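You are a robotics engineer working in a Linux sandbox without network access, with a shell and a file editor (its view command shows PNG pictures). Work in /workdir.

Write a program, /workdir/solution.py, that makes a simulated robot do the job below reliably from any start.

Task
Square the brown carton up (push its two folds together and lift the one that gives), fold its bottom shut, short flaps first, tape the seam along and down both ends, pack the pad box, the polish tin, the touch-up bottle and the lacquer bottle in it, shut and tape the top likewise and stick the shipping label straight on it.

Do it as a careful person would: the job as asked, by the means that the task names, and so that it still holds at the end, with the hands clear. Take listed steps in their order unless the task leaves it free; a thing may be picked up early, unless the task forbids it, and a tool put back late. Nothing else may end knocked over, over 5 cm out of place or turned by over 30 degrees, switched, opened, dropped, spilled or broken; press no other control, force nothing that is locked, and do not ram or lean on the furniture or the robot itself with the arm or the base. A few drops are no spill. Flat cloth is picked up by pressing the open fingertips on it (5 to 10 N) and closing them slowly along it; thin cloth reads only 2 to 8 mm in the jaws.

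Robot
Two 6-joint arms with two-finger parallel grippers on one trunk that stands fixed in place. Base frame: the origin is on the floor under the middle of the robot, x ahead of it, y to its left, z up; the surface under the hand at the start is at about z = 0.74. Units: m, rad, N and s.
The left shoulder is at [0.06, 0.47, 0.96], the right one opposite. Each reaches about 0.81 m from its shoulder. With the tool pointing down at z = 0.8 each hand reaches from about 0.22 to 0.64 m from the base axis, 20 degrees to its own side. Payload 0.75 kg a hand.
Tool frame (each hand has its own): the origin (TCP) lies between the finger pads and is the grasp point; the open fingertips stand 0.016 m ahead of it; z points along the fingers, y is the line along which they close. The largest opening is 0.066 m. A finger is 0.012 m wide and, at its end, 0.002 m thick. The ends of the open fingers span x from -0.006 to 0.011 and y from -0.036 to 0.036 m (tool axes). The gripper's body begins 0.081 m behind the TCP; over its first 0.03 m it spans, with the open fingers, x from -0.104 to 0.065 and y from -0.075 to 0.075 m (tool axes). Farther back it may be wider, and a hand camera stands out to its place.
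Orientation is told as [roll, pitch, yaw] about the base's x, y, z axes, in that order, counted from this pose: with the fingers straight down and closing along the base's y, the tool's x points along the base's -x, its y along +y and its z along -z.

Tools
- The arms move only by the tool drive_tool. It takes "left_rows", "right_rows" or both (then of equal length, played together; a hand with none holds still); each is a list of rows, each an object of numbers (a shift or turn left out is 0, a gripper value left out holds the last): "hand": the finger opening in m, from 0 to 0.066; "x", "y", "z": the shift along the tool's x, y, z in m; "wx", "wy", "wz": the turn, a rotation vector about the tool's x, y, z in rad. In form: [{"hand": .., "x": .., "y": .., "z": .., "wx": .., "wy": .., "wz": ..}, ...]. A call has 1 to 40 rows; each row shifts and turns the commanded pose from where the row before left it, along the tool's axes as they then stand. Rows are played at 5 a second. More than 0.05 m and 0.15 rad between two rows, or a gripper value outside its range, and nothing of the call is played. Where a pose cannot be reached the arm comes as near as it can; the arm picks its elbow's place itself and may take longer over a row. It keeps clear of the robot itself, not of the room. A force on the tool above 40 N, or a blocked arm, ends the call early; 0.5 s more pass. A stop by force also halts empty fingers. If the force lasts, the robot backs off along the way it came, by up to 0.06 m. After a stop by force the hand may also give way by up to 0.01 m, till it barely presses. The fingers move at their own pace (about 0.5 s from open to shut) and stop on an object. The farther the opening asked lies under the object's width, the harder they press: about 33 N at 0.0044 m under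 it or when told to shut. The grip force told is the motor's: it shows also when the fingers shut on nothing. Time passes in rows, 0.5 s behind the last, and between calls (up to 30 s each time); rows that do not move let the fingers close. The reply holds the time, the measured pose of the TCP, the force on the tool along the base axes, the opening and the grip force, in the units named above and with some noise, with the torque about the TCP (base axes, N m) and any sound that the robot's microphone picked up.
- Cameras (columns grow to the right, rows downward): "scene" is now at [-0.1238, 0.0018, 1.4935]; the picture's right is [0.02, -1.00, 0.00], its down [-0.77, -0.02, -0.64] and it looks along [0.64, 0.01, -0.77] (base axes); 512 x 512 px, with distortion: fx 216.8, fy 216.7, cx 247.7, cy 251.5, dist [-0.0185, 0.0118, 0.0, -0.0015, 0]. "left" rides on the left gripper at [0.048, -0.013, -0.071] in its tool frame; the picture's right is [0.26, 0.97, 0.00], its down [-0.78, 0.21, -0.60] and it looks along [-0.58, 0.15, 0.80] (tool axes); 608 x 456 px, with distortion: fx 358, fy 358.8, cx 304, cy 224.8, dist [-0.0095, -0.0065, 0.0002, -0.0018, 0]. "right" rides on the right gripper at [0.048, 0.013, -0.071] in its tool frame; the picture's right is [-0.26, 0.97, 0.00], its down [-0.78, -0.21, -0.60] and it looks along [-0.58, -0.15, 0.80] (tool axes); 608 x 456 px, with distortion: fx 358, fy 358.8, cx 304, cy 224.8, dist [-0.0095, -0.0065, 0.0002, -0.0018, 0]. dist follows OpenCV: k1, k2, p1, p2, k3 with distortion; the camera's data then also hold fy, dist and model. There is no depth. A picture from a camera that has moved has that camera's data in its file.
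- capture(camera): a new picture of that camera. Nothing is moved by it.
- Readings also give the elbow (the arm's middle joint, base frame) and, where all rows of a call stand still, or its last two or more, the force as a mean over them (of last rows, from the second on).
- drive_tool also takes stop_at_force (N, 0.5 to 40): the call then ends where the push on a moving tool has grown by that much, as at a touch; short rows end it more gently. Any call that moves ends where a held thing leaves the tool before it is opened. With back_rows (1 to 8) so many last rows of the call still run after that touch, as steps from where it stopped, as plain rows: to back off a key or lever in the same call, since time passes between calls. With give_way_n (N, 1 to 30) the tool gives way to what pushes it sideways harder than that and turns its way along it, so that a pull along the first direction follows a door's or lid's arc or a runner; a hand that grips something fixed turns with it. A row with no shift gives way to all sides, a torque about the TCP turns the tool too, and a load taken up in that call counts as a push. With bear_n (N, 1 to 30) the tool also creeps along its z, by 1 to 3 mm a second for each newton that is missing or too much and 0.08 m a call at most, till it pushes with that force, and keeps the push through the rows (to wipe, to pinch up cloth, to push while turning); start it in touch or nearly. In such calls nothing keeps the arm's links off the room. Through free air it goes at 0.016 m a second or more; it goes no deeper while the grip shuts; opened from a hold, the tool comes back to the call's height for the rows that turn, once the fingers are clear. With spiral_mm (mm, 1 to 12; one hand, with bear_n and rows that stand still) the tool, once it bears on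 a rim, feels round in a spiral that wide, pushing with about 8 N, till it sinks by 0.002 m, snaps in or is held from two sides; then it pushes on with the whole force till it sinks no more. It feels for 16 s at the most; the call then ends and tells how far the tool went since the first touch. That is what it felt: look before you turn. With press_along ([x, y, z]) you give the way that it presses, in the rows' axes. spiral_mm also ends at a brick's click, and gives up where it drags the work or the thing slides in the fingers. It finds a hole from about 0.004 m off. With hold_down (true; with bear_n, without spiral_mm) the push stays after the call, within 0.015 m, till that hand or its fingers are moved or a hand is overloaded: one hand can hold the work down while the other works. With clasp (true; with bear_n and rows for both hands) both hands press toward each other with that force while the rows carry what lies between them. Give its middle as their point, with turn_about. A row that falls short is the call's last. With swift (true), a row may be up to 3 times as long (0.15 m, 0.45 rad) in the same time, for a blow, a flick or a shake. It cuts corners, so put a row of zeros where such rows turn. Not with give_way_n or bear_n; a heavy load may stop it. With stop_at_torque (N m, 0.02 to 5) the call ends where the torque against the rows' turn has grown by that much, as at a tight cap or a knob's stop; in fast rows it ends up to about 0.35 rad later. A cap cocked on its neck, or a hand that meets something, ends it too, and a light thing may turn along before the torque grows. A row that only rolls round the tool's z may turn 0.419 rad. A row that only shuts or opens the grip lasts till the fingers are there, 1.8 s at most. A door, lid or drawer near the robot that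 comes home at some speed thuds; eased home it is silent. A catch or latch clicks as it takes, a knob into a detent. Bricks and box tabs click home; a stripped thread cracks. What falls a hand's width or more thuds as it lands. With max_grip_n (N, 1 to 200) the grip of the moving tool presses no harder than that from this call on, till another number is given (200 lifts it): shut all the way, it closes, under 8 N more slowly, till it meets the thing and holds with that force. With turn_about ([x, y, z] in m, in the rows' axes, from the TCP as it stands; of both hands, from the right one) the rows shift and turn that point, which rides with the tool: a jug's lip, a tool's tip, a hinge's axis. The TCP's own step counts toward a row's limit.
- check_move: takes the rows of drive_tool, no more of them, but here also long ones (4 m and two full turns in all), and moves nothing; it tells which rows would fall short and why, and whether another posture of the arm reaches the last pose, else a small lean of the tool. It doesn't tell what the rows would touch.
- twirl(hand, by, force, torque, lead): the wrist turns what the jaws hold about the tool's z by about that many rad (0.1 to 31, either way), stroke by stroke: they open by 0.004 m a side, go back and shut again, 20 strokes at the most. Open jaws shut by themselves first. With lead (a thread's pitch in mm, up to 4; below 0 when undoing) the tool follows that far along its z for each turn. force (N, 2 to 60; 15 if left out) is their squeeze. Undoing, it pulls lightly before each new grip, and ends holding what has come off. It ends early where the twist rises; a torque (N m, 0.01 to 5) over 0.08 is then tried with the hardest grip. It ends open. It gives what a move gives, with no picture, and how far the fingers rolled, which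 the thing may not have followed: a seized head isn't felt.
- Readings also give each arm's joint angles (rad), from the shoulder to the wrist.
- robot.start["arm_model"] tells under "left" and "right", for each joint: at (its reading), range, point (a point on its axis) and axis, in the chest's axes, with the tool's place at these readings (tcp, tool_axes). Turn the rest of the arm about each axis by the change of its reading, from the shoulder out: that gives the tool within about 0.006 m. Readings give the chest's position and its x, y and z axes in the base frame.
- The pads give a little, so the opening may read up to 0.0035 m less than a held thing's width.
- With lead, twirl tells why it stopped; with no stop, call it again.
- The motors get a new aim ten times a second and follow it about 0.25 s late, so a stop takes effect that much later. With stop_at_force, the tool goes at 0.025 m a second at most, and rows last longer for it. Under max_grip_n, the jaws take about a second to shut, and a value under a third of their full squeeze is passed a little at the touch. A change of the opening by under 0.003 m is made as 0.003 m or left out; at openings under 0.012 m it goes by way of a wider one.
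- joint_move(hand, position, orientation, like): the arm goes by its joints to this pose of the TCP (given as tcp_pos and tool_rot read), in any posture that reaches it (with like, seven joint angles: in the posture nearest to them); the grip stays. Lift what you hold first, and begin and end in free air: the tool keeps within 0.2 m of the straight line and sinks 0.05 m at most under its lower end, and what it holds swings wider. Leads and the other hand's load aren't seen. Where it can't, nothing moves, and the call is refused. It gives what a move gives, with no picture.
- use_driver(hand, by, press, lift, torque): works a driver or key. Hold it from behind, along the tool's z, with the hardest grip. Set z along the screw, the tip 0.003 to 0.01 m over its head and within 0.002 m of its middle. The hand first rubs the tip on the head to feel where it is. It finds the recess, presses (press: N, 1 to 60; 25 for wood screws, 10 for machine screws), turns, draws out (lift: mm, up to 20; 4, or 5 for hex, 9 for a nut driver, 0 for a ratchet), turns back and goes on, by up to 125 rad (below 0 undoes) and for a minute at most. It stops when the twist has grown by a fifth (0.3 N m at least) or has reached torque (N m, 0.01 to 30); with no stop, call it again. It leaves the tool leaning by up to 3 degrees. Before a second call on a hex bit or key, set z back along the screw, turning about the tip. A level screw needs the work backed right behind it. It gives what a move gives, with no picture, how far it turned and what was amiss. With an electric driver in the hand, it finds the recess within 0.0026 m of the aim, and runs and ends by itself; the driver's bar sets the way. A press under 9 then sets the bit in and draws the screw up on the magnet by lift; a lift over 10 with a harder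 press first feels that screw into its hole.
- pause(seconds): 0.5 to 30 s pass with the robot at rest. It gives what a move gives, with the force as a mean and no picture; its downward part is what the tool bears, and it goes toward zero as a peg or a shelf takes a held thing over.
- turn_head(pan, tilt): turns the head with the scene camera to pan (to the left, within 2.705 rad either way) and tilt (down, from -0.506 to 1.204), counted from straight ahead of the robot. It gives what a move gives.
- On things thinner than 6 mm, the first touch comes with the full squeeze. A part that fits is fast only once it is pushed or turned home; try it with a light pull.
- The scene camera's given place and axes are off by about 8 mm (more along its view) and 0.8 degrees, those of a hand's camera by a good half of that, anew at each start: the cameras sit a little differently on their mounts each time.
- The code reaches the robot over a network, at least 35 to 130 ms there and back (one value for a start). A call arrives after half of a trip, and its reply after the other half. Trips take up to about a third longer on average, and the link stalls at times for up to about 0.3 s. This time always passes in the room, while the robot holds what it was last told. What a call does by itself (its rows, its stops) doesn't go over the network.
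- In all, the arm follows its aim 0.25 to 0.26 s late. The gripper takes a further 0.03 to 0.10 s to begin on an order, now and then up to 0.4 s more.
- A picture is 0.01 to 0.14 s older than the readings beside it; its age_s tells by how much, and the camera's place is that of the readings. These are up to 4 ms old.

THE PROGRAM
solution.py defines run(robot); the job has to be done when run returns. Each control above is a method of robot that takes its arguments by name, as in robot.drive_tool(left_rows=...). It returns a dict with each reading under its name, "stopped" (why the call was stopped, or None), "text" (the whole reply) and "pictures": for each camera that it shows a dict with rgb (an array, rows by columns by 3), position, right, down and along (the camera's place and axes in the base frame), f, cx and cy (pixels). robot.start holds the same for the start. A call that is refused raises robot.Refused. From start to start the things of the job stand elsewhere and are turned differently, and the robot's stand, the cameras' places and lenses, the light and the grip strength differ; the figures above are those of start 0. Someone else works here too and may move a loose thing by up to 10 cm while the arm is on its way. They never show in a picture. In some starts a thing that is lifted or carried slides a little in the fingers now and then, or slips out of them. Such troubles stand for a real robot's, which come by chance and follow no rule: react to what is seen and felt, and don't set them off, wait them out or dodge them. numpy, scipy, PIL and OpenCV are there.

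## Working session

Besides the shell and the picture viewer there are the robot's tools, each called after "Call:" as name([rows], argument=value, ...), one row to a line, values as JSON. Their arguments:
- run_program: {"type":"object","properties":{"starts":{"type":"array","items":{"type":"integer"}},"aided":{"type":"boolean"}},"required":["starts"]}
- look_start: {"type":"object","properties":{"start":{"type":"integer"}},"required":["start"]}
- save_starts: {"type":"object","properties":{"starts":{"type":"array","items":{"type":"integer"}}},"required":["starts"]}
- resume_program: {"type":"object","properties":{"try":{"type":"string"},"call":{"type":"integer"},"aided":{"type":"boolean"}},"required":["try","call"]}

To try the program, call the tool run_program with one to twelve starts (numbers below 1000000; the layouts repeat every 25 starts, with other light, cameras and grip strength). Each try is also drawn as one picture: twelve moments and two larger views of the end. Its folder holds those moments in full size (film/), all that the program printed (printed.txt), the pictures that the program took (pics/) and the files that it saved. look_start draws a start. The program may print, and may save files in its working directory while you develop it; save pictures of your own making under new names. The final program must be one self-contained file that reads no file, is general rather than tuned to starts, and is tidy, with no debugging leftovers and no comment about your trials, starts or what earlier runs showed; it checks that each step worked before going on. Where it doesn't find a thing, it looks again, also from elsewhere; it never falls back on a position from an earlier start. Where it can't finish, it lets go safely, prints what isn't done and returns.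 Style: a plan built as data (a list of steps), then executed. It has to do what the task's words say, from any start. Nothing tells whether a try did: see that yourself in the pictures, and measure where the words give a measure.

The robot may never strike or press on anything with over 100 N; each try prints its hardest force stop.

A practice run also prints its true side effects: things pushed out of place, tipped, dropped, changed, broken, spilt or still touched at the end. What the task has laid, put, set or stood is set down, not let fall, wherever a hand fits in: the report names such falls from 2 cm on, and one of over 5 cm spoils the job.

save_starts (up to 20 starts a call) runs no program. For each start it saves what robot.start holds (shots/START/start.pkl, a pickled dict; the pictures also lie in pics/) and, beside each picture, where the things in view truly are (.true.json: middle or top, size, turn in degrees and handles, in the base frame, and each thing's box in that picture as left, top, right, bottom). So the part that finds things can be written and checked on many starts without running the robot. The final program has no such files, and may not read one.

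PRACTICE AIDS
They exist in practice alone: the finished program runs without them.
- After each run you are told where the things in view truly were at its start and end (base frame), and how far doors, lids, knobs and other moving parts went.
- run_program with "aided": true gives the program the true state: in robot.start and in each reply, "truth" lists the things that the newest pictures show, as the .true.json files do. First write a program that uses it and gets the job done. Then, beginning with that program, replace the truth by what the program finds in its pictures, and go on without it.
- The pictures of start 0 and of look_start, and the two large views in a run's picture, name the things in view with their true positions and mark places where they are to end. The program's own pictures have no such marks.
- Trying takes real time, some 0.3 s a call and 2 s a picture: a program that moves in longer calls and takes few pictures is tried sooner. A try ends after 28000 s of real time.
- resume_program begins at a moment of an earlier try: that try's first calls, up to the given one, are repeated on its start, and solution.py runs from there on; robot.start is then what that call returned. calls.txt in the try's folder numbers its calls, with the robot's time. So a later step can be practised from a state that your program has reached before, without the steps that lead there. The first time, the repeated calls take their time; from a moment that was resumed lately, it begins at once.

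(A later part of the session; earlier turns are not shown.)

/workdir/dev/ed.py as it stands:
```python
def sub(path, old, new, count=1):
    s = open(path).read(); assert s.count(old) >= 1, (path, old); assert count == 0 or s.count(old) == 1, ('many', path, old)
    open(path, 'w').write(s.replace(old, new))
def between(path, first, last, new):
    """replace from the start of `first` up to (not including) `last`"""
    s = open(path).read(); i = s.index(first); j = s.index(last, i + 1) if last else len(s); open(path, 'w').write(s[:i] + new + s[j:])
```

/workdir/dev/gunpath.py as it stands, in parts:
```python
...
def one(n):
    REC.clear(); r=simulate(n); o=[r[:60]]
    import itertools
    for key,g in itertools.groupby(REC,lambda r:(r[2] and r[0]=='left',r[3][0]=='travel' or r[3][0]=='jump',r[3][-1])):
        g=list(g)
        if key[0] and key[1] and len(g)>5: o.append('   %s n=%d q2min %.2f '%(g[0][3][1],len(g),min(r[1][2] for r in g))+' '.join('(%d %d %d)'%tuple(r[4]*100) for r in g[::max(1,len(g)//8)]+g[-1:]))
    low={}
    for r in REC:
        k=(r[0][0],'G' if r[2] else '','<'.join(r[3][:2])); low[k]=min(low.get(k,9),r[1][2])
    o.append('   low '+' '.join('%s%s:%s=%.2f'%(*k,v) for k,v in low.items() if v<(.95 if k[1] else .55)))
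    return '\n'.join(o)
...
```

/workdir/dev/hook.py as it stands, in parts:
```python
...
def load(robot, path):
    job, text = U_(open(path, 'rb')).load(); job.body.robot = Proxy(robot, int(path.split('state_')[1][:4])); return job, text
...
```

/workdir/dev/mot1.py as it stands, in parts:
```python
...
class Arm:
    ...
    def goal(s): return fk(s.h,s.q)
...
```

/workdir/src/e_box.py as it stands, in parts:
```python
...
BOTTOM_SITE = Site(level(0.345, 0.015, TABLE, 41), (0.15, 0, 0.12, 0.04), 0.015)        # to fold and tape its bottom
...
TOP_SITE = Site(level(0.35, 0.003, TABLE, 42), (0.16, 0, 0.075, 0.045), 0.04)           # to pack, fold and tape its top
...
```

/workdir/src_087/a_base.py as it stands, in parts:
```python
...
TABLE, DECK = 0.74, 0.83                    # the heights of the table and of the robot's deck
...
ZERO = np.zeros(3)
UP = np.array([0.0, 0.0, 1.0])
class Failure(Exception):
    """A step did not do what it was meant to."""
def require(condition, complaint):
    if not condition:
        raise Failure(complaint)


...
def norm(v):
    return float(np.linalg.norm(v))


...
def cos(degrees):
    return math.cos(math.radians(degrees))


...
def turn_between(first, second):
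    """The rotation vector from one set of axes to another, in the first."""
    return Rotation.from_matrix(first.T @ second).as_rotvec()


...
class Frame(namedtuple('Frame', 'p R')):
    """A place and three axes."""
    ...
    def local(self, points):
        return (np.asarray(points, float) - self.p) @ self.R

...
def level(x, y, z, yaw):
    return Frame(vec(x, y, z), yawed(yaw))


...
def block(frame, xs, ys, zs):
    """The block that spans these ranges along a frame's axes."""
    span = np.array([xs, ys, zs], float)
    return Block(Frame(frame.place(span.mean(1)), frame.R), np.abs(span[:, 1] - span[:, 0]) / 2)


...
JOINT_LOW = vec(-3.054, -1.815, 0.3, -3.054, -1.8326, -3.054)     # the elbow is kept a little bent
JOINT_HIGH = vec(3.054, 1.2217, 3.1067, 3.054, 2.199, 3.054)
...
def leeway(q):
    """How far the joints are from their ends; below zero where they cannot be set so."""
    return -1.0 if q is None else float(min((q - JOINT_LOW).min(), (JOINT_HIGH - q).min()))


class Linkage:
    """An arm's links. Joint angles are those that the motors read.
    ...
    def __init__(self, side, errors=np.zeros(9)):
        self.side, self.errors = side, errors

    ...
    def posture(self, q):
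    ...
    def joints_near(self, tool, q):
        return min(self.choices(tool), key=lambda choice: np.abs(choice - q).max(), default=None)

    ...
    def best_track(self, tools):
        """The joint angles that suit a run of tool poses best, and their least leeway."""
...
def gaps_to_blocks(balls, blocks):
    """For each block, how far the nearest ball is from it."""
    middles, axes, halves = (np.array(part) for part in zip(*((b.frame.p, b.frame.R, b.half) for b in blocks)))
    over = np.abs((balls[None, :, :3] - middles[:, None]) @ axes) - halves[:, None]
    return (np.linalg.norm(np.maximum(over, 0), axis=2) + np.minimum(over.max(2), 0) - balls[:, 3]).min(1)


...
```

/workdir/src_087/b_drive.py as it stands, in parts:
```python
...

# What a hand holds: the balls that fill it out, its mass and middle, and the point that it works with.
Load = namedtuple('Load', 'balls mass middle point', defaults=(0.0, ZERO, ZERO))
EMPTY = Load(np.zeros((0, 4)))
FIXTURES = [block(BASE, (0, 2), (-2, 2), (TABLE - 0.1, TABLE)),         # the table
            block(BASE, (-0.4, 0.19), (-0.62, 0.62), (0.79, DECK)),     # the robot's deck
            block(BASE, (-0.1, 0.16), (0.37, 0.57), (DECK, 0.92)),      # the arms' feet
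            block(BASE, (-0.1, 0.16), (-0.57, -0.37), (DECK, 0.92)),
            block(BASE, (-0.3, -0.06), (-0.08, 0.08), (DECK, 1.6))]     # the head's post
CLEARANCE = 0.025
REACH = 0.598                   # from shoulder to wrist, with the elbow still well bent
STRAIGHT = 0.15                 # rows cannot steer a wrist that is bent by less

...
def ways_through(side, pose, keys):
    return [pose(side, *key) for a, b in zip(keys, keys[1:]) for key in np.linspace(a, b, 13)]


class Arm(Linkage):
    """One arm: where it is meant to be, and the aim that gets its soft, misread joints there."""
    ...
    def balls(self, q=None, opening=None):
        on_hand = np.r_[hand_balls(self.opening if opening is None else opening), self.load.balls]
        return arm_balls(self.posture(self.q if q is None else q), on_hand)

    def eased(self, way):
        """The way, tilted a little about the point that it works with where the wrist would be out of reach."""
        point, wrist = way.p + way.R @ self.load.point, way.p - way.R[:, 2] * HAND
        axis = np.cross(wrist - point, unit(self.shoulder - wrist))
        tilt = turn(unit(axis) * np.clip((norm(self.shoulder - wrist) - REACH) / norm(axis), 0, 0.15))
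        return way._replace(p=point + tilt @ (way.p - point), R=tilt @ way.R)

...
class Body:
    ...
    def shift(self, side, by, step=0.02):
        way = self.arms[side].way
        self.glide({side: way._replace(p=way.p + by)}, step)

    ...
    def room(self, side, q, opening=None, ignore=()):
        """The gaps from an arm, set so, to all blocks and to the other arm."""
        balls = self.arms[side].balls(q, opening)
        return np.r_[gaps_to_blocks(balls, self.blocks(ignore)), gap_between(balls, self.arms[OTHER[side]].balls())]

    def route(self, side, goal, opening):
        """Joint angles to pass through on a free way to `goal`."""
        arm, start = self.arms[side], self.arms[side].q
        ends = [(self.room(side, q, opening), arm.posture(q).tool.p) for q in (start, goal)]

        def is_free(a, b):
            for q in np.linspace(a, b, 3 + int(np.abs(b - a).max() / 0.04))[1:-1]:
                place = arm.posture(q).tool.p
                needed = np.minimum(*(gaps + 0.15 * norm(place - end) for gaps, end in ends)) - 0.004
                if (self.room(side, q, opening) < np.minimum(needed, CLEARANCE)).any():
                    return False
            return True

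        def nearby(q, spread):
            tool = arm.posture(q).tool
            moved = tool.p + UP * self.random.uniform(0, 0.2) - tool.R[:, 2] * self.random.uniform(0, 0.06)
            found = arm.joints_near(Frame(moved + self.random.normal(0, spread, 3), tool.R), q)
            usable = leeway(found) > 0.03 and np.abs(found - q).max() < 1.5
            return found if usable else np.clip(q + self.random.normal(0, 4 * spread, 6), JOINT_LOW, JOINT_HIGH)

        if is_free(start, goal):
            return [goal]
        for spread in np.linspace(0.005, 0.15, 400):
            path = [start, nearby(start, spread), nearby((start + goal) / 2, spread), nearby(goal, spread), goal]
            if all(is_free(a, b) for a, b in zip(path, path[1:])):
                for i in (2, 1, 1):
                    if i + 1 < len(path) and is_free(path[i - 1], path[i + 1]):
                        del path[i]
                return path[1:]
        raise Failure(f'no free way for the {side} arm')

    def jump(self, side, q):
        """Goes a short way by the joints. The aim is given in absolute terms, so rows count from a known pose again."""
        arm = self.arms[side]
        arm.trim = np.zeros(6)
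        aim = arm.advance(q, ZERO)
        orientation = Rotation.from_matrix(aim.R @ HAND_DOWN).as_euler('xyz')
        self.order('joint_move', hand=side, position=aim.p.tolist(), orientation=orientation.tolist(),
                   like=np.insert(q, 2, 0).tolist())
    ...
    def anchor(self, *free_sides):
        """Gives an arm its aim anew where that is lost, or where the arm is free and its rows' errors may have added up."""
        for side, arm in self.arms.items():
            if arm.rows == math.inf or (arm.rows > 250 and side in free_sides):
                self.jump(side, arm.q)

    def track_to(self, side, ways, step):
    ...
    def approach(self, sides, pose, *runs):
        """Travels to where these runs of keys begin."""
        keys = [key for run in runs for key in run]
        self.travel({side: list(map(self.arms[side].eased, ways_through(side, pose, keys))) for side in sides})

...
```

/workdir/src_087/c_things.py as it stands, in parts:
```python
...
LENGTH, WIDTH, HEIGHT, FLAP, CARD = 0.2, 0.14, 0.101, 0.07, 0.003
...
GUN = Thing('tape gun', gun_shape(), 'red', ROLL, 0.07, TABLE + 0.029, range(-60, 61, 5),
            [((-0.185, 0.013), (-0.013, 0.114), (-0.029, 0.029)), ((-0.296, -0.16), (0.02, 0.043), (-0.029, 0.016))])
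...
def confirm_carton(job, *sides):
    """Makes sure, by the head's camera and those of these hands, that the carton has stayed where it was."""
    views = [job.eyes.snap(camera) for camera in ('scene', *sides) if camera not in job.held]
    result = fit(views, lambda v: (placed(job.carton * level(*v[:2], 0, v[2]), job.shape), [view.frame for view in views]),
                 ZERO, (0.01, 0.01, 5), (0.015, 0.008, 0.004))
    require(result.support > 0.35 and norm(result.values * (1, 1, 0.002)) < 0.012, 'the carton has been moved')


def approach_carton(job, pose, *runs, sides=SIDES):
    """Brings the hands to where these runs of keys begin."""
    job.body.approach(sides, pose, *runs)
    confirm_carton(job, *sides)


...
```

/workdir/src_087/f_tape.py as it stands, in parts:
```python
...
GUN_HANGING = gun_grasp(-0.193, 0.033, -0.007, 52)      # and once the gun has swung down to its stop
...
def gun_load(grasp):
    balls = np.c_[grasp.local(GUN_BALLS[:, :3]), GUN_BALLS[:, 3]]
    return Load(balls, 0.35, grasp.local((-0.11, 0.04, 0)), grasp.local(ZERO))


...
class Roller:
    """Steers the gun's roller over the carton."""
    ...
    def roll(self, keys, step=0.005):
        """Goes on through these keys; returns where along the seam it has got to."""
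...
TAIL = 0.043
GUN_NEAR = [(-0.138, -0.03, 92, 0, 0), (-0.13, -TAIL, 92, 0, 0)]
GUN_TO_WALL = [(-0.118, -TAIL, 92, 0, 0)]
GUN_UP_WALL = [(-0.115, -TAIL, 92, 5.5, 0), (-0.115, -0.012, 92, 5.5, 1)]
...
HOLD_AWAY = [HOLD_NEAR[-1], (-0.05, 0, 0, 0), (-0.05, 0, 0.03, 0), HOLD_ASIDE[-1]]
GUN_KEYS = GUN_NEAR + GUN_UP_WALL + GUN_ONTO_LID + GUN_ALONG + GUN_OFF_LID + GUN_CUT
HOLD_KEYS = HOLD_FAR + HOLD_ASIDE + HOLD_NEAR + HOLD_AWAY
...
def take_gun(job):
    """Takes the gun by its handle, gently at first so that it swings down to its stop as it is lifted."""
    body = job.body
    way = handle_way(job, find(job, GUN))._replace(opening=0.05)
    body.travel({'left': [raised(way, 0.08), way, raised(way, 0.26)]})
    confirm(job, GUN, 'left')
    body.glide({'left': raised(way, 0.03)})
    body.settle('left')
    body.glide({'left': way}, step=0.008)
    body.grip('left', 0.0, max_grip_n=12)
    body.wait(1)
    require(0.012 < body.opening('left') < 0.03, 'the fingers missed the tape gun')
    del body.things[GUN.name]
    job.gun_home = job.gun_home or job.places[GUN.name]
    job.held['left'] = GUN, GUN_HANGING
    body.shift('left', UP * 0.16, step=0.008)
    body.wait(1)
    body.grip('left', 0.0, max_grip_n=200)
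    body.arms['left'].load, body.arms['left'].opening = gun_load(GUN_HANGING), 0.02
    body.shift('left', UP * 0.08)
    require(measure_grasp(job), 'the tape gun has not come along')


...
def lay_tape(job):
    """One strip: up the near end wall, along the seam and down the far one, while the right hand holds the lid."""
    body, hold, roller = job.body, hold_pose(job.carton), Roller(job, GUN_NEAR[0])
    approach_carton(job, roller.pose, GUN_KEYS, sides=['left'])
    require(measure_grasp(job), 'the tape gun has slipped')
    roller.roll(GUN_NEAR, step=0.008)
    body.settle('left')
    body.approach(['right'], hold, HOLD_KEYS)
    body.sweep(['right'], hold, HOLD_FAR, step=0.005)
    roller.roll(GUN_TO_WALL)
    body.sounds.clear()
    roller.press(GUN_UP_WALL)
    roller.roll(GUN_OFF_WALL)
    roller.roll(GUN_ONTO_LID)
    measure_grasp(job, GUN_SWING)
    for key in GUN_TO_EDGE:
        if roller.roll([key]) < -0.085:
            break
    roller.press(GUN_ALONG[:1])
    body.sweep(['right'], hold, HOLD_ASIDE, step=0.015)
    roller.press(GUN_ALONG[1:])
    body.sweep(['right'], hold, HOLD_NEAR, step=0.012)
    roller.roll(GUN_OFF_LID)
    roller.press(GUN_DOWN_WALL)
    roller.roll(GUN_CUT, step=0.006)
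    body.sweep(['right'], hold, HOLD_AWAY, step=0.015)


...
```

```bash
cd /workdir && export OMP_NUM_THREADS=1 OPENBLAS_NUM_THREADS=1 && cat > /tmp/e.py <<'E'
exec(open('dev/ed.py').read())
sub('src/b_drive.py', """# What a hand holds: the balls that fill it out, its mass and middle, and the point that it works with.
Load = namedtuple('Load', 'balls mass middle point', defaults=(0.0, ZERO, ZERO))""",
"""# What a hand holds: the balls that fill it out, its mass and middle, the point that it works with, and how far from the
# shoulder the wrist may go with it. On a straighter arm the elbow's friction would read as an overload.
Load = namedtuple('Load', 'balls mass middle point reach', defaults=(0.0, ZERO, ZERO, 0.598))""")
sub('src/b_drive.py', "REACH = 0.598                   # from shoulder to wrist, with the elbow still well bent\n", "")
sub('src/b_drive.py', "- REACH)", "- self.load.reach)")
sub('src/f_tape.py', "grasp.local(ZERO))", "grasp.local(ZERO), reach=0.574)")
between('src/b_drive.py', '    def route(self, side, goal, opening):', "        raise Failure(f'no free way for the {side} arm')\n", '''    def route(self, side, goal, opening):
        """Joint angles to pass through on a short, free way to `goal`, with the elbow kept bent."""
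        arm, start = self.arms[side], self.arms[side].q
        ends = [(self.room(side, q, opening), arm.posture(q).tool.p) for q in (start, goal)]
        lowest = np.r_[JOINT_LOW[:2], min(start[2], goal[2], 1.0), JOINT_LOW[3:]]

        def is_free(a, b):
            for q in np.linspace(a, b, 3 + int(np.abs(b - a).max() / 0.04))[1:-1]:
                place = arm.posture(q).tool.p
                needed = np.minimum(*(gaps + 0.15 * norm(place - end) for gaps, end in ends)) - 0.004
                if (self.room(side, q, opening) < np.minimum(needed, CLEARANCE)).any():
                    return False
            return True

        def nearby(q, spread):
            tool = arm.posture(q).tool
            moved = tool.p + UP * self.random.uniform(0, 0.2) - tool.R[:, 2] * self.random.uniform(0, 0.06)
            found = arm.joints_near(Frame(moved + self.random.normal(0, spread, 3), tool.R), q)
            usable = leeway(found) > 0.03 and np.abs(found - q).max() < 1.5
            return np.clip(found if usable else q + self.random.normal(0, 4 * spread, 6), lowest, JOINT_HIGH)

        def detours():
            for spread in np.linspace(0.005, 0.15, 600):
                path = [start, nearby(start, spread), nearby((start + goal) / 2, spread), nearby(goal, spread), goal]
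                if all(is_free(a, b) for a, b in zip(path, path[1:])):
                    for i in (2, 1, 1):
                        if i + 1 < len(path) and is_free(path[i - 1], path[i + 1]):
                            del path[i]
                    yield path

        def length(path):
            places = [arm.posture(q).tool.p for a, b in zip(path, path[1:]) for q in np.linspace(a, b, 5)]
            return sum(map(norm, np.diff(places, axis=0)))

        paths = [[start, goal]] if is_free(start, goal) else list(itertools.islice(detours(), 5))
        require(paths, f'no free way for the {side} arm')
        return min(paths, key=length)[1:]
''')
sub('src/b_drive.py', "                self.jump(side, arm.q)\n", "                self.jump(side, np.clip(arm.q, JOINT_LOW + 0.03, JOINT_HIGH - 0.03))\n")
sub('src/f_tape.py', "    body.shift('left', UP * 0.08)\n    require", "    body.shift('left', UP * 0.04)\n    require")
E
cat dev/ed.py; python /tmp/e.py; grep -n "REACH" src/*.py dev/margins.py dev/stress.py; sed -n '/def route/,/def jump/p' src/b_drive.py | tail -12; python dev/gunpath.py 6 11 0 1 2 3 56 61
```

```text
def sub(path, old, new, count=1):
    s = open(path).read(); assert s.count(old) >= 1, (path, old); assert count == 0 or s.count(old) == 1, ('many', path, old)
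    open(path, 'w').write(s.replace(old, new))
def between(path, first, last, new):
    """replace from the start of `first` up to (not including) `last`"""
    s = open(path).read(); i = s.index(first); j = s.index(last, i + 1) if last else len(s); open(path, 'w').write(s[:i] + new + s[j:])
                    yield path

        def length(path):
            places = [arm.posture(q).tool.p for a, b in zip(path, path[1:]) for q in np.linspace(a, b, 5)]
            return sum(map(norm, np.diff(places, axis=0)))

        paths = [[start, goal]] if is_free(start, goal) else list(itertools.islice(detours(), 5))
        require(paths, f'no free way for the {side} arm')
        return min(paths, key=length)[1:]
        raise Failure(f'no free way for the {side} arm')

    def jump(self, side, q):
 6 t=1385 cpu=42 pol:r9 tou:r9 lac:r9 pad:r30 pinch25/0  | 
   approach n=32 q2min 0.95 (49 34 92) (45 28 95) (39 22 98) (32 17 100) (24 13 102) (14 9 105) (8 4 107) (14 -4 103) (20 -10 99)
   put_gun_back n=23 q2min 1.08 (46 13 104) (47 15 102) (47 18 100) (48 20 98) (48 23 97) (49 25 96) (49 28 95) (50 29 95) (50 31 94) (50 33 94) (50 34 94) (49 35 93) (49 35 93)
   approach n=39 q2min 0.85 (50 34 92) (51 28 95) (51 22 98) (49 14 100) (45 5 103) (39 -3 106) (32 -11 110) (23 -18 116) (19 -21 112) (20 -17 98) (21 -15 92)
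   put_gun_back n=26 q2min 1.17 (47 8 100) (47 11 99) (48 15 98) (49 20 96) (49 23 96) (50 27 96) (50 30 97) (50 32 97) (50 34 95) (49 35 93)
   low l:travel<approach=0.52 l:bend_flaps<fold_short_flaps=0.53 lG:travel<approach=0.85 lG:roll<lay_tape=0.85 lG:settle<lay_tape=0.87 lG:roll<press=0.85
11 t=1375 cpu=39 tou:r9 lac:r9 pol:r19 pad:r30 pinch25/0  | 
   approach n=34 q2min 0.95 (43 26 94) (41 24 107) (40 20 108) (38 15 109) (34 9 109) (28 2 110) (21 -5 111) (13 -11 114) (19 -11 102) (20 -10 99)
   put_gun_back n=24 q2min 1.08 (46 12 104) (45 15 101) (45 17 99) (44 20 97) (44 22 96) (44 24 95) (44 25 94) (43 26 94) (42 27 93)
   approach n=35 q2min 1.00 (43 26 92) (44 22 95) (44 18 97) (42 12 99) (40 5 101) (36 -1 104) (32 -8 108) (27 -14 109) (23 -13 97) (21 -11 92)
   put_gun_back n=23 q2min 1.29 (46 11 98) (45 13 96) (44 15 95) (44 17 94) (44 19 93) (43 20 93) (43 22 93) (43 23 93) (43 24 93) (43 25 93) (43 26 93) (42 27 93) (42 27 93)
   low r:jump<anchor=0.54 r:travel<set_good=0.54 lG:travel<approach=0.95 lG:roll<lay_tape=0.85 lG:roll<press=0.92 r:travel<pack=0.54 r:set_good<pack=0.54
 0 t=1391 cpu=48 tou:r9 pol:r9 pad:r19 lac:r39 pinch25/0  | 
   approach n=33 q2min 0.95 (48 34 92) (44 28 95) (38 23 98) (31 18 100) (22 14 102) (13 10 104) (7 6 106) (12 -2 104) (20 -10 99) (20 -10 99)
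   put_gun_back n=23 q2min 1.08 (46 13 104) (47 15 102) (47 18 100) (48 20 98) (48 23 97) (49 25 96) (49 28 95) (50 29 95) (50 31 94) (50 33 94) (50 34 94) (49 35 93) (49 35 93)
   approach n=27 q2min 1.07 (50 33 92) (51 28 94) (50 21 96) (48 14 98) (44 6 99) (38 -1 101) (30 -9 102) (20 -16 105) (21 -14 97) (21 -11 92)
   put_gun_back n=31 q2min 1.00 (45 11 99) (41 14 101) (42 18 100) (42 21 98) (44 24 98) (45 27 98) (46 30 98) (48 32 99) (48 33 100) (49 35 100) (49 35 93) (49 35 93)
   low r:jump<anchor=0.54 r:travel<set_good=0.54 lG:travel<approach=0.95 lG:roll<lay_tape=0.85 lG:roll<press=0.92 r:travel<pack=0.54 r:set_good<pack=0.54
 1 t=1392 cpu=47 pol:r9 tou:r9 lac:r9 pad:r54 pinch25/0  | 
   approach n=33 q2min 0.95 (43 36 94) (46 33 101) (47 27 104) (46 20 106) (42 11 108) (36 2 109) (28 -6 111) (21 -12 111) (20 -10 99) (20 -10 99)
   put_gun_back n=24 q2min 1.09 (46 13 104) (46 17 102) (46 21 99) (46 25 98) (46 28 97) (46 31 96) (45 34 95) (43 36 94) (42 37 93)
   approach n=35 q2min 1.06 (43 36 92) (44 30 96) (43 24 99) (40 16 102) (35 8 105) (27 0 108) (18 -6 113) (15 -10 110) (19 -12 98) (21 -11 92)
   put_gun_back n=25 q2min 1.29 (46 12 98) (45 16 97) (45 20 96) (45 24 96) (45 28 96) (44 31 97) (44 33 97) (42 36 98) (42 37 93) (42 37 93)
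   low r:jump<anchor=0.54 r:travel<set_good=0.54 lG:travel<approach=0.95 lG:roll<lay_tape=0.85 lG:roll<press=0.92 r:travel<pack=0.54 r:set_good<pack=0.54
 2 t=1396 cpu=39 pol:r9 lac:r9 pad:r19 tou:r29 pinch25/0  | 
   approach n=36 q2min 0.95 (44 40 94) (43 38 107) (43 35 111) (43 29 112) (41 22 112) (37 13 112) (30 4 111) (21 -4 112) (18 -10 108) (20 -10 99)
   put_gun_back n=25 q2min 1.09 (46 13 104) (47 17 102) (47 22 100) (48 26 98) (48 30 97) (47 34 96) (46 36 95) (45 39 94) (43 40 93) (43 40 93)
   approach n=32 q2min 1.07 (44 39 92) (46 34 95) (46 26 98) (43 18 101) (38 8 103) (29 0 106) (18 -9 109) (18 -12 101) (21 -11 92)
   put_gun_back n=26 q2min 1.29 (46 12 98) (46 18 98) (46 23 98) (46 28 99) (45 33 99) (46 35 98) (45 38 98) (45 39 97) (43 40 95) (43 40 93)
   low r:pick_good<carry=0.46 r:travel<set_good=0.47 lG:travel<approach=0.95 lG:roll<lay_tape=0.85 lG:roll<press=0.92 r:travel<pack=0.54 r:set_good<pack=0.54
 3 t=1514 cpu=42 pol:r29 tou:l19 tou:r19 pad:l12 pad:r29 lac
   approach n=44 q2min 0.95 (46 49 94) (49 40 111) (43 32 127) (38 23 133) (34 12 132) (27 2 129) (17 -4 125) (6 -9 120) (15 -11 106) (20 -10 99)
   put_gun_back n=32 q2min 1.08 (46 12 105) (46 16 105) (47 19 104) (48 23 103) (50 28 101) (50 33 99) (49 40 97) (47 46 95) (45 51 93)
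   approach n=48 q2min 1.04 (46 49 92) (51 38 97) (52 26 103) (49 13 108) (43 3 114) (34 -5 120) (24 -11 128) (23 -14 108) (21 -11 92)
   put_gun_back n=31 q2min 1.29 (46 11 99) (46 14 99) (46 17 99) (47 20 99) (48 23 98) (49 27 98) (49 31 97) (49 35 96) (49 40 95) (47 46 94) (45 51 93) (45 51 93)
   low r:jump<anchor=0.39 r:pick_good<carry=0.39 r:grip<pick_good=0.53 r:travel<set_good=0.41 l:pick_good<carry=0.42 l:grip<pick_good=0.53 l:travel<set_good=0.53 lG:travel<approach=0.95 lG:roll<lay_tape=0.85 lG:roll<press=0.92 r:travel<pack=0.54 r:set_good<pack=0.54
56 t=1383 cpu=39 pol:r9 tou:r9 lac:r9 pad:r30 pinch25/0  | 
   approach n=31 q2min 0.88 (49 33 92) (46 29 94) (42 25 97) (37 21 99) (31 17 101) (24 13 102) (17 10 104) (10 7 106) (9 2 106) (14 -4 103) (20 -10 99) (20 -10 99)
   put_gun_back n=23 q2min 1.04 (46 13 104) (47 15 102) (47 18 100) (48 20 98) (48 23 97) (49 25 96) (49 27 95) (50 29 95) (50 31 94) (50 33 94) (50 34 94) (49 35 93) (49 35 93)
   approach n=29 q2min 0.84 (50 34 92) (51 29 94) (50 23 96) (48 17 98) (44 10 99) (40 3 100) (34 -4 102) (26 -11 104) (21 -15 103) (21 -15 95) (21 -14 92)
   put_gun_back n=27 q2min 1.15 (46 8 98) (47 13 97) (48 17 97) (48 21 97) (49 25 98) (50 29 99) (50 32 101) (49 34 102) (49 35 98) (49 35 93)
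   low l:travel<approach=0.51 l:settle<bend_flaps=0.53 l:bend_flaps<fold_short_flaps=0.51 lG:travel<approach=0.84 lG:roll<lay_tape=0.84 lG:settle<lay_tape=0.84 lG:roll<press=0.84
61 t=1366 cpu=41 tou:r9 lac:r9 pol:r19 pad:r33 pinch25/0  | 
   approach n=31 q2min 0.93 (41 27 94) (36 28 103) (38 24 105) (38 20 106) (37 16 107) (35 10 108) (32 4 108) (28 -2 109) (22 -8 110) (19 -12 108) (20 -10 99) (20 -10 99)
   put_gun_back n=24 q2min 1.06 (46 12 104) (45 15 101) (45 17 99) (44 20 97) (44 22 96) (44 24 95) (44 25 94) (43 26 94) (42 27 93)
   approach n=37 q2min 1.00 (43 26 92) (42 21 97) (40 15 101) (36 10 105) (30 4 108) (23 -1 113) (15 -6 118) (12 -10 116) (17 -12 104) (21 -11 92) (21 -11 92)
   put_gun_back n=23 q2min 1.28 (46 11 98) (45 13 96) (44 15 95) (44 17 94) (44 19 93) (44 20 93) (43 22 93) (43 23 93) (43 24 93) (43 25 93) (43 26 93) (42 27 93) (42 27 93)
   low l:travel<approach=0.52 lG:travel<approach=0.93 lG:roll<lay_tape=0.85 lG:roll<press=0.90 r:set_good<pack=0.54
```

```bash
cd /workdir && export OMP_NUM_THREADS=1 OPENBLAS_NUM_THREADS=1 && cat > /tmp/e.py <<'E'
exec(open('dev/ed.py').read())
sub('src/b_drive.py', "        raise Failure(f'no free way for the {side} arm')\n", "")
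sub('src/b_drive.py', "islice(detours(), 5)", "islice(detours(), 3)")
sub('src/f_tape.py', "GUN_NEAR = [(-0.138, -0.03, 92, 0, 0), (-0.13, -TAIL, 92, 0, 0)]\n",
"""GUN_OVER = [(0.135, 0.09, 58, 0, 0), (-0.138, 0.09, 72, 0, 0), (-0.138, 0.03, 86, 0, 0), (-0.138, -0.03, 92, 0, 0)]
GUN_NEAR = [GUN_OVER[-1], (-0.13, -TAIL, 92, 0, 0)]
""")
sub('src/f_tape.py', "GUN_KEYS = GUN_NEAR +", "GUN_KEYS = GUN_OVER + GUN_NEAR +")
sub('src/f_tape.py', """Roller(job, GUN_NEAR[0])
    approach_carton(job, roller.pose, GUN_KEYS, sides=['left'])
""", """Roller(job, GUN_OVER[0])
    body.approach(['left'], roller.pose, GUN_KEYS)
    roller.roll(GUN_OVER, step=0.025)
    confirm_carton(job)
""")
E
python /tmp/e.py; grep -n "sides=" src/*.py; sed -i "s/r\[3\]\[0\]=='travel' or r\[3\]\[0\]=='jump'/r[3][0] in('travel','jump')/" dev/gunpath.py; python dev/gunpath.py 6 11 0 1 2 3 56 61
```

```text
src/c_things.py:293:def approach_carton(job, pose, *runs, sides=SIDES):
src/h_label.py:79:    approach_carton(job, pinch_pose(spot, skew), near, lay, leave, sides=['left'])
 6 t=1398 cpu=17 pol:r9 tou:r9 lac:r9 pad:r30 pinch25/0  | 
   approach n=24 q2min 0.85 (50 34 92) (50 33 93) (51 31 95) (50 28 97) (50 25 99) (49 21 101) (48 17 105) (47 14 109) (46 12 111)
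   put_gun_back n=23 q2min 1.08 (46 13 104) (47 15 102) (47 18 100) (48 20 98) (48 23 97) (49 25 96) (49 28 95) (50 29 95) (50 31 94) (50 33 94) (50 34 94) (49 35 93) (49 35 93)
   approach n=23 q2min 0.95 (50 34 91) (50 33 92) (50 31 93) (51 29 93) (50 27 94) (50 24 95) (50 22 95) (49 19 97) (48 16 98) (48 13 100) (47 10 102) (46 7 104) (46 7 104)
   put_gun_back n=28 q2min 1.15 (46 9 99) (47 13 100) (47 18 101) (48 23 103) (48 27 104) (49 30 103) (49 32 102) (48 34 101) (48 35 99) (49 35 93) (49 35 93)
   low l:travel<approach=0.52 l:bend_flaps<fold_short_flaps=0.53 lG:travel<approach=0.85 lG:roll<lay_tape=0.85 lG:settle<lay_tape=0.87 lG:roll<press=0.85
11 t=1406 cpu=17 tou:r9 lac:r9 pol:r19 pad:r30 pinch25/0  | 
   approach n=25 q2min 0.85 (43 27 92) (44 26 93) (45 24 95) (45 23 96) (45 20 98) (45 18 101) (46 16 104) (46 14 107) (46 12 111) (46 12 111)
   put_gun_back n=24 q2min 1.08 (46 12 104) (45 15 101) (45 17 99) (44 20 97) (44 22 96) (44 24 95) (44 25 94) (43 26 94) (42 27 93)
   approach n=24 q2min 1.06 (43 27 91) (44 26 92) (44 24 93) (44 22 94) (45 20 95) (45 17 97) (45 15 99) (46 12 102) (46 10 104)
   put_gun_back n=23 q2min 1.29 (46 11 98) (45 13 96) (44 15 95) (44 17 94) (44 19 93) (43 20 93) (43 22 93) (43 23 93) (43 24 93) (43 25 93) (43 26 93) (42 27 93) (42 27 93)
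   low r:travel<set_good=0.54 lG:travel<approach=0.85 lG:roll<lay_tape=0.85 lG:roll<press=0.92 r:travel<pack=0.54 r:set_good<pack=0.54
 0 t=1402 cpu=20 tou:r9 pol:r9 pad:r19 lac:r39 pinch25/0  | 
   approach n=24 q2min 0.85 (50 34 92) (50 33 93) (51 31 95) (50 28 97) (50 25 99) (49 21 101) (48 17 105) (47 14 109) (46 12 111)
   put_gun_back n=23 q2min 1.08 (46 13 104) (47 15 102) (47 18 100) (48 20 98) (48 23 97) (49 25 96) (49 28 95) (50 29 95) (50 31 94) (50 33 94) (50 34 94) (49 35 93) (49 35 93)
   approach n=29 q2min 1.00 (49 35 91) (49 34 92) (48 32 92) (47 30 92) (45 28 94) (44 25 95) (43 22 97) (42 19 100) (41 16 103) (45 12 104) (46 10 104)
   put_gun_back n=29 q2min 1.02 (46 11 100) (46 13 106) (46 16 105) (47 20 102) (48 23 100) (48 26 98) (49 29 97) (49 32 96) (49 34 96) (48 35 95) (49 35 93)
   low r:jump<anchor=0.54 r:travel<set_good=0.54 lG:travel<approach=0.85 lG:roll<lay_tape=0.85 lG:roll<press=0.92 r:travel<pack=0.54 r:set_good<pack=0.54
 1 t=1411 cpu=18 pol:r9 tou:r9 lac:r9 pad:r54 pinch25/0  | 
   approach n=26 q2min 0.85 (43 36 92) (45 35 94) (46 33 95) (47 30 97) (47 27 99) (47 23 101) (47 20 104) (47 16 107) (46 13 110) (46 12 111)
   put_gun_back n=24 q2min 1.09 (46 13 104) (46 17 102) (46 21 99) (46 25 98) (46 28 97) (46 31 96) (45 34 95) (43 36 94) (42 37 93)
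   approach n=24 q2min 1.06 (43 36 92) (45 34 93) (46 32 94) (46 29 95) (46 26 96) (47 22 97) (46 17 100) (46 13 102) (46 10 104)
   put_gun_back n=26 q2min 1.29 (46 12 98) (46 16 97) (45 21 97) (45 25 97) (45 28 98) (45 32 98) (44 34 99) (43 37 100) (42 37 95) (42 37 93)
   low r:jump<anchor=0.54 r:travel<set_good=0.54 lG:travel<approach=0.85 lG:roll<lay_tape=0.85 lG:roll<press=0.92 r:travel<pack=0.54 r:set_good<pack=0.54
 2 t=1403 cpu=21 pol:r9 lac:r9 pad:r19 tou:r29 pinch25/0  | 
   approach n=26 q2min 0.85 (44 40 92) (46 38 94) (48 36 96) (49 33 97) (49 30 99) (49 26 101) (48 21 104) (47 17 107) (46 13 110) (46 12 111)
   put_gun_back n=25 q2min 1.09 (46 13 104) (47 17 102) (47 22 100) (48 26 98) (48 30 97) (47 34 96) (46 36 95) (45 39 94) (43 40 93) (43 40 93)
   approach n=25 q2min 1.06 (44 40 92) (46 38 93) (47 35 94) (48 32 95) (48 29 96) (48 24 97) (48 20 99) (47 15 102) (46 10 104) (46 10 104)
   put_gun_back n=27 q2min 1.29 (46 12 98) (46 17 97) (47 22 97) (47 27 97) (47 31 97) (47 34 98) (46 37 98) (44 39 98) (43 41 97) (43 40 93)
   low r:pick_good<carry=0.46 r:travel<set_good=0.46 lG:travel<approach=0.85 lG:roll<lay_tape=0.85 lG:roll<press=0.92 r:travel<pack=0.54 r:set_good<pack=0.54
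 3 t=1509 cpu=21 pol:r29 tou:l19 tou:r19 pad:l12 pad:r29 lac
   approach n=33 q2min 0.85 (46 50 92) (49 43 95) (51 37 98) (51 31 101) (51 26 104) (49 22 106) (48 18 108) (47 15 110) (46 12 111) (46 12 111)
   put_gun_back n=32 q2min 1.08 (46 12 105) (46 16 105) (47 19 104) (48 23 103) (50 28 101) (50 33 99) (49 40 97) (47 46 95) (45 51 93)
   approach n=32 q2min 1.06 (46 49 92) (49 43 94) (50 36 96) (50 30 98) (50 25 100) (49 21 102) (47 17 103) (47 13 104) (46 10 104)
   put_gun_back n=31 q2min 1.29 (46 11 99) (46 14 99) (46 17 99) (47 20 99) (48 23 98) (49 27 98) (49 31 97) (49 35 96) (49 40 95) (47 46 94) (45 51 93) (45 51 93)
   low r:jump<anchor=0.39 r:pick_good<carry=0.39 r:grip<pick_good=0.53 r:travel<set_good=0.42 l:pick_good<carry=0.42 l:grip<pick_good=0.53 l:travel<set_good=0.53 lG:travel<approach=0.85 lG:roll<lay_tape=0.85 lG:roll<press=0.92 r:travel<pack=0.54 r:set_good<pack=0.54
56 t=1398 cpu=22 pol:r9 tou:r9 lac:r9 pad:r30 pinch25/0  | 
   approach n=24 q2min 0.84 (50 34 92) (50 33 93) (50 31 95) (50 28 97) (50 25 99) (49 21 101) (48 17 105) (47 14 108) (46 12 111)
   put_gun_back n=23 q2min 1.04 (46 13 104) (47 15 102) (47 18 100) (48 20 98) (48 23 97) (49 25 96) (49 27 95) (50 29 95) (50 31 94) (50 33 94) (50 34 94) (49 35 93) (49 35 93)
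   approach n=23 q2min 0.90 (50 34 91) (50 33 92) (50 31 93) (51 29 93) (50 27 94) (50 24 95) (50 22 96) (49 19 97) (48 16 98) (48 13 100) (47 10 102) (46 7 104) (46 7 104)
   put_gun_back n=28 q2min 1.00 (46 8 101) (45 12 103) (46 16 101) (46 20 99) (47 24 98) (48 27 98) (49 30 98) (49 32 98) (49 34 98) (49 35 93) (49 35 93)
   low l:travel<go=0.51 l:travel<approach=0.51 l:settle<bend_flaps=0.53 l:bend_flaps<fold_short_flaps=0.51 lG:travel<approach=0.84 lG:roll<lay_tape=0.84 lG:settle<lay_tape=0.84 lG:roll<press=0.84
61 t=1387 cpu=22 tou:r9 lac:r9 pol:r19 pad:r33 pinch25/0  | 
   approach n=25 q2min 0.85 (43 27 92) (44 26 93) (45 24 95) (45 23 96) (45 21 98) (45 18 101) (46 16 104) (46 14 107) (46 12 111) (46 12 111)
   put_gun_back n=24 q2min 1.06 (46 12 104) (45 15 101) (45 17 99) (44 20 97) (44 22 96) (44 24 95) (44 25 94) (43 26 94) (42 27 93)
   approach n=24 q2min 1.04 (43 27 91) (44 26 92) (44 24 93) (44 22 94) (45 20 95) (45 17 97) (45 15 99) (46 12 102) (46 10 104)
   put_gun_back n=23 q2min 1.28 (46 11 98) (45 13 96) (44 15 95) (44 17 94) (44 19 93) (44 20 93) (43 22 93) (43 23 93) (43 24 93) (43 25 93) (43 26 93) (42 27 93) (42 27 93)
   low l:travel<approach=0.52 lG:travel<approach=0.85 lG:roll<lay_tape=0.85 lG:roll<press=0.90 r:set_good<pack=0.54
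```

```bash
cd /workdir && export OMP_NUM_THREADS=1 OPENBLAS_NUM_THREADS=1 && cat > /tmp/over.py <<'E'
import glob
for f in sorted(glob.glob('/workdir/src/*.py')): exec(compile(open(f).read(),f,'exec'))
np.set_printoptions(suppress=True,linewidth=200,precision=2)
E=np.load('/workdir/dev/errs.npy')
class J: pass
for name,z,site in(('bottom',TABLE+HEIGHT+FLAP,BOTTOM_SITE),('top',TABLE+HEIGHT+.0015,TOP_SITE)):
  for dy in(0,-site.give):
    res=[]
    for k in range(0,len(E),2):
      for dx,dyy,da in((0,0,0),(.01,-.01,4),(-.01,-.01,-4),(.01,.01,-4),(-.01,.01,4)):
        job=J(); job.carton=level(site.frame.p[0]+dx,site.frame.p[1]+dy+dyy,z,site.frame.yaw+da); job.held={'left':(GUN,GUN_HANGING)}; job.body=None
        r=Roller(job,GUN_OVER[0]); arm=Arm.__new__(Arm); Linkage.__init__(arm,'left',E[k]); arm.load=gun_load(GUN_HANGING); arm.opening=.02
        raw=ways_through('left',r.pose,GUN_KEYS); ways=list(map(arm.eased,raw)); tr,least=arm.best_track(ways)
        if not tr: res.append([np.nan]*8); continue
        n=13*3; B=[block(job.carton,(-.103,.103),(-.073,.073),(-.1,.0)),block(job.carton,(-.0975,.0975),(-.07,.07),(0,FLAP*cos(35)))]
        tilt=[np.degrees(norm(turn_between(a.R,b.R))) for a,b in zip(raw,ways)]
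        res.append([least,min(abs(q[4]) for q in tr[:n]),min(abs(q[4]) for q in tr[n:]),max(tilt[:n]),max(tilt[n:]),min(q[2] for q in tr),1e3*min(gaps_to_blocks(arm.balls(q),B).min() for q in tr[:n]),1e3*min(gaps_to_blocks(arm.balls(q),FIXTURES).min() for q in tr[:n])])
    res=np.array(res); print(name,dy,'nan',np.isnan(res[:,0]).sum(),'min',np.nanmin(res,0),'max',np.nanmax(res,0))
print('least, |q4| over, |q4| rest, tilt over, tilt rest, q2, gap carton, gap fixtures')
E
python /tmp/over.py
```

```text
bottom 0 nan 0 min [ 0.47  1.02  0.87  0.46  0.    0.84 16.78 42.09] max [ 0.56  1.23  1.05  7.42  5.39  0.86 17.   60.77]
bottom -0.015 nan 0 min [ 0.47  1.05  0.87  2.44  0.3   0.84 16.57 41.98] max [ 0.56  1.22  1.07  8.13  7.43  0.86 17.   60.55]
top 0 nan 0 min [ 0.38  0.85  0.66  0.    0.    0.84 16.93  0.13] max [ 0.68  1.04  0.85  2.02  2.24  1.04 17.   28.63]
top -0.04 nan 0 min [ 0.35  0.91  0.68  1.17  0.    0.84 16.58  0.05] max [ 0.53  1.08  0.9   7.52  7.87  0.86 17.   27.89]
least, |q4| over, |q4| rest, tilt over, tilt rest, q2, gap carton, gap fixtures
```

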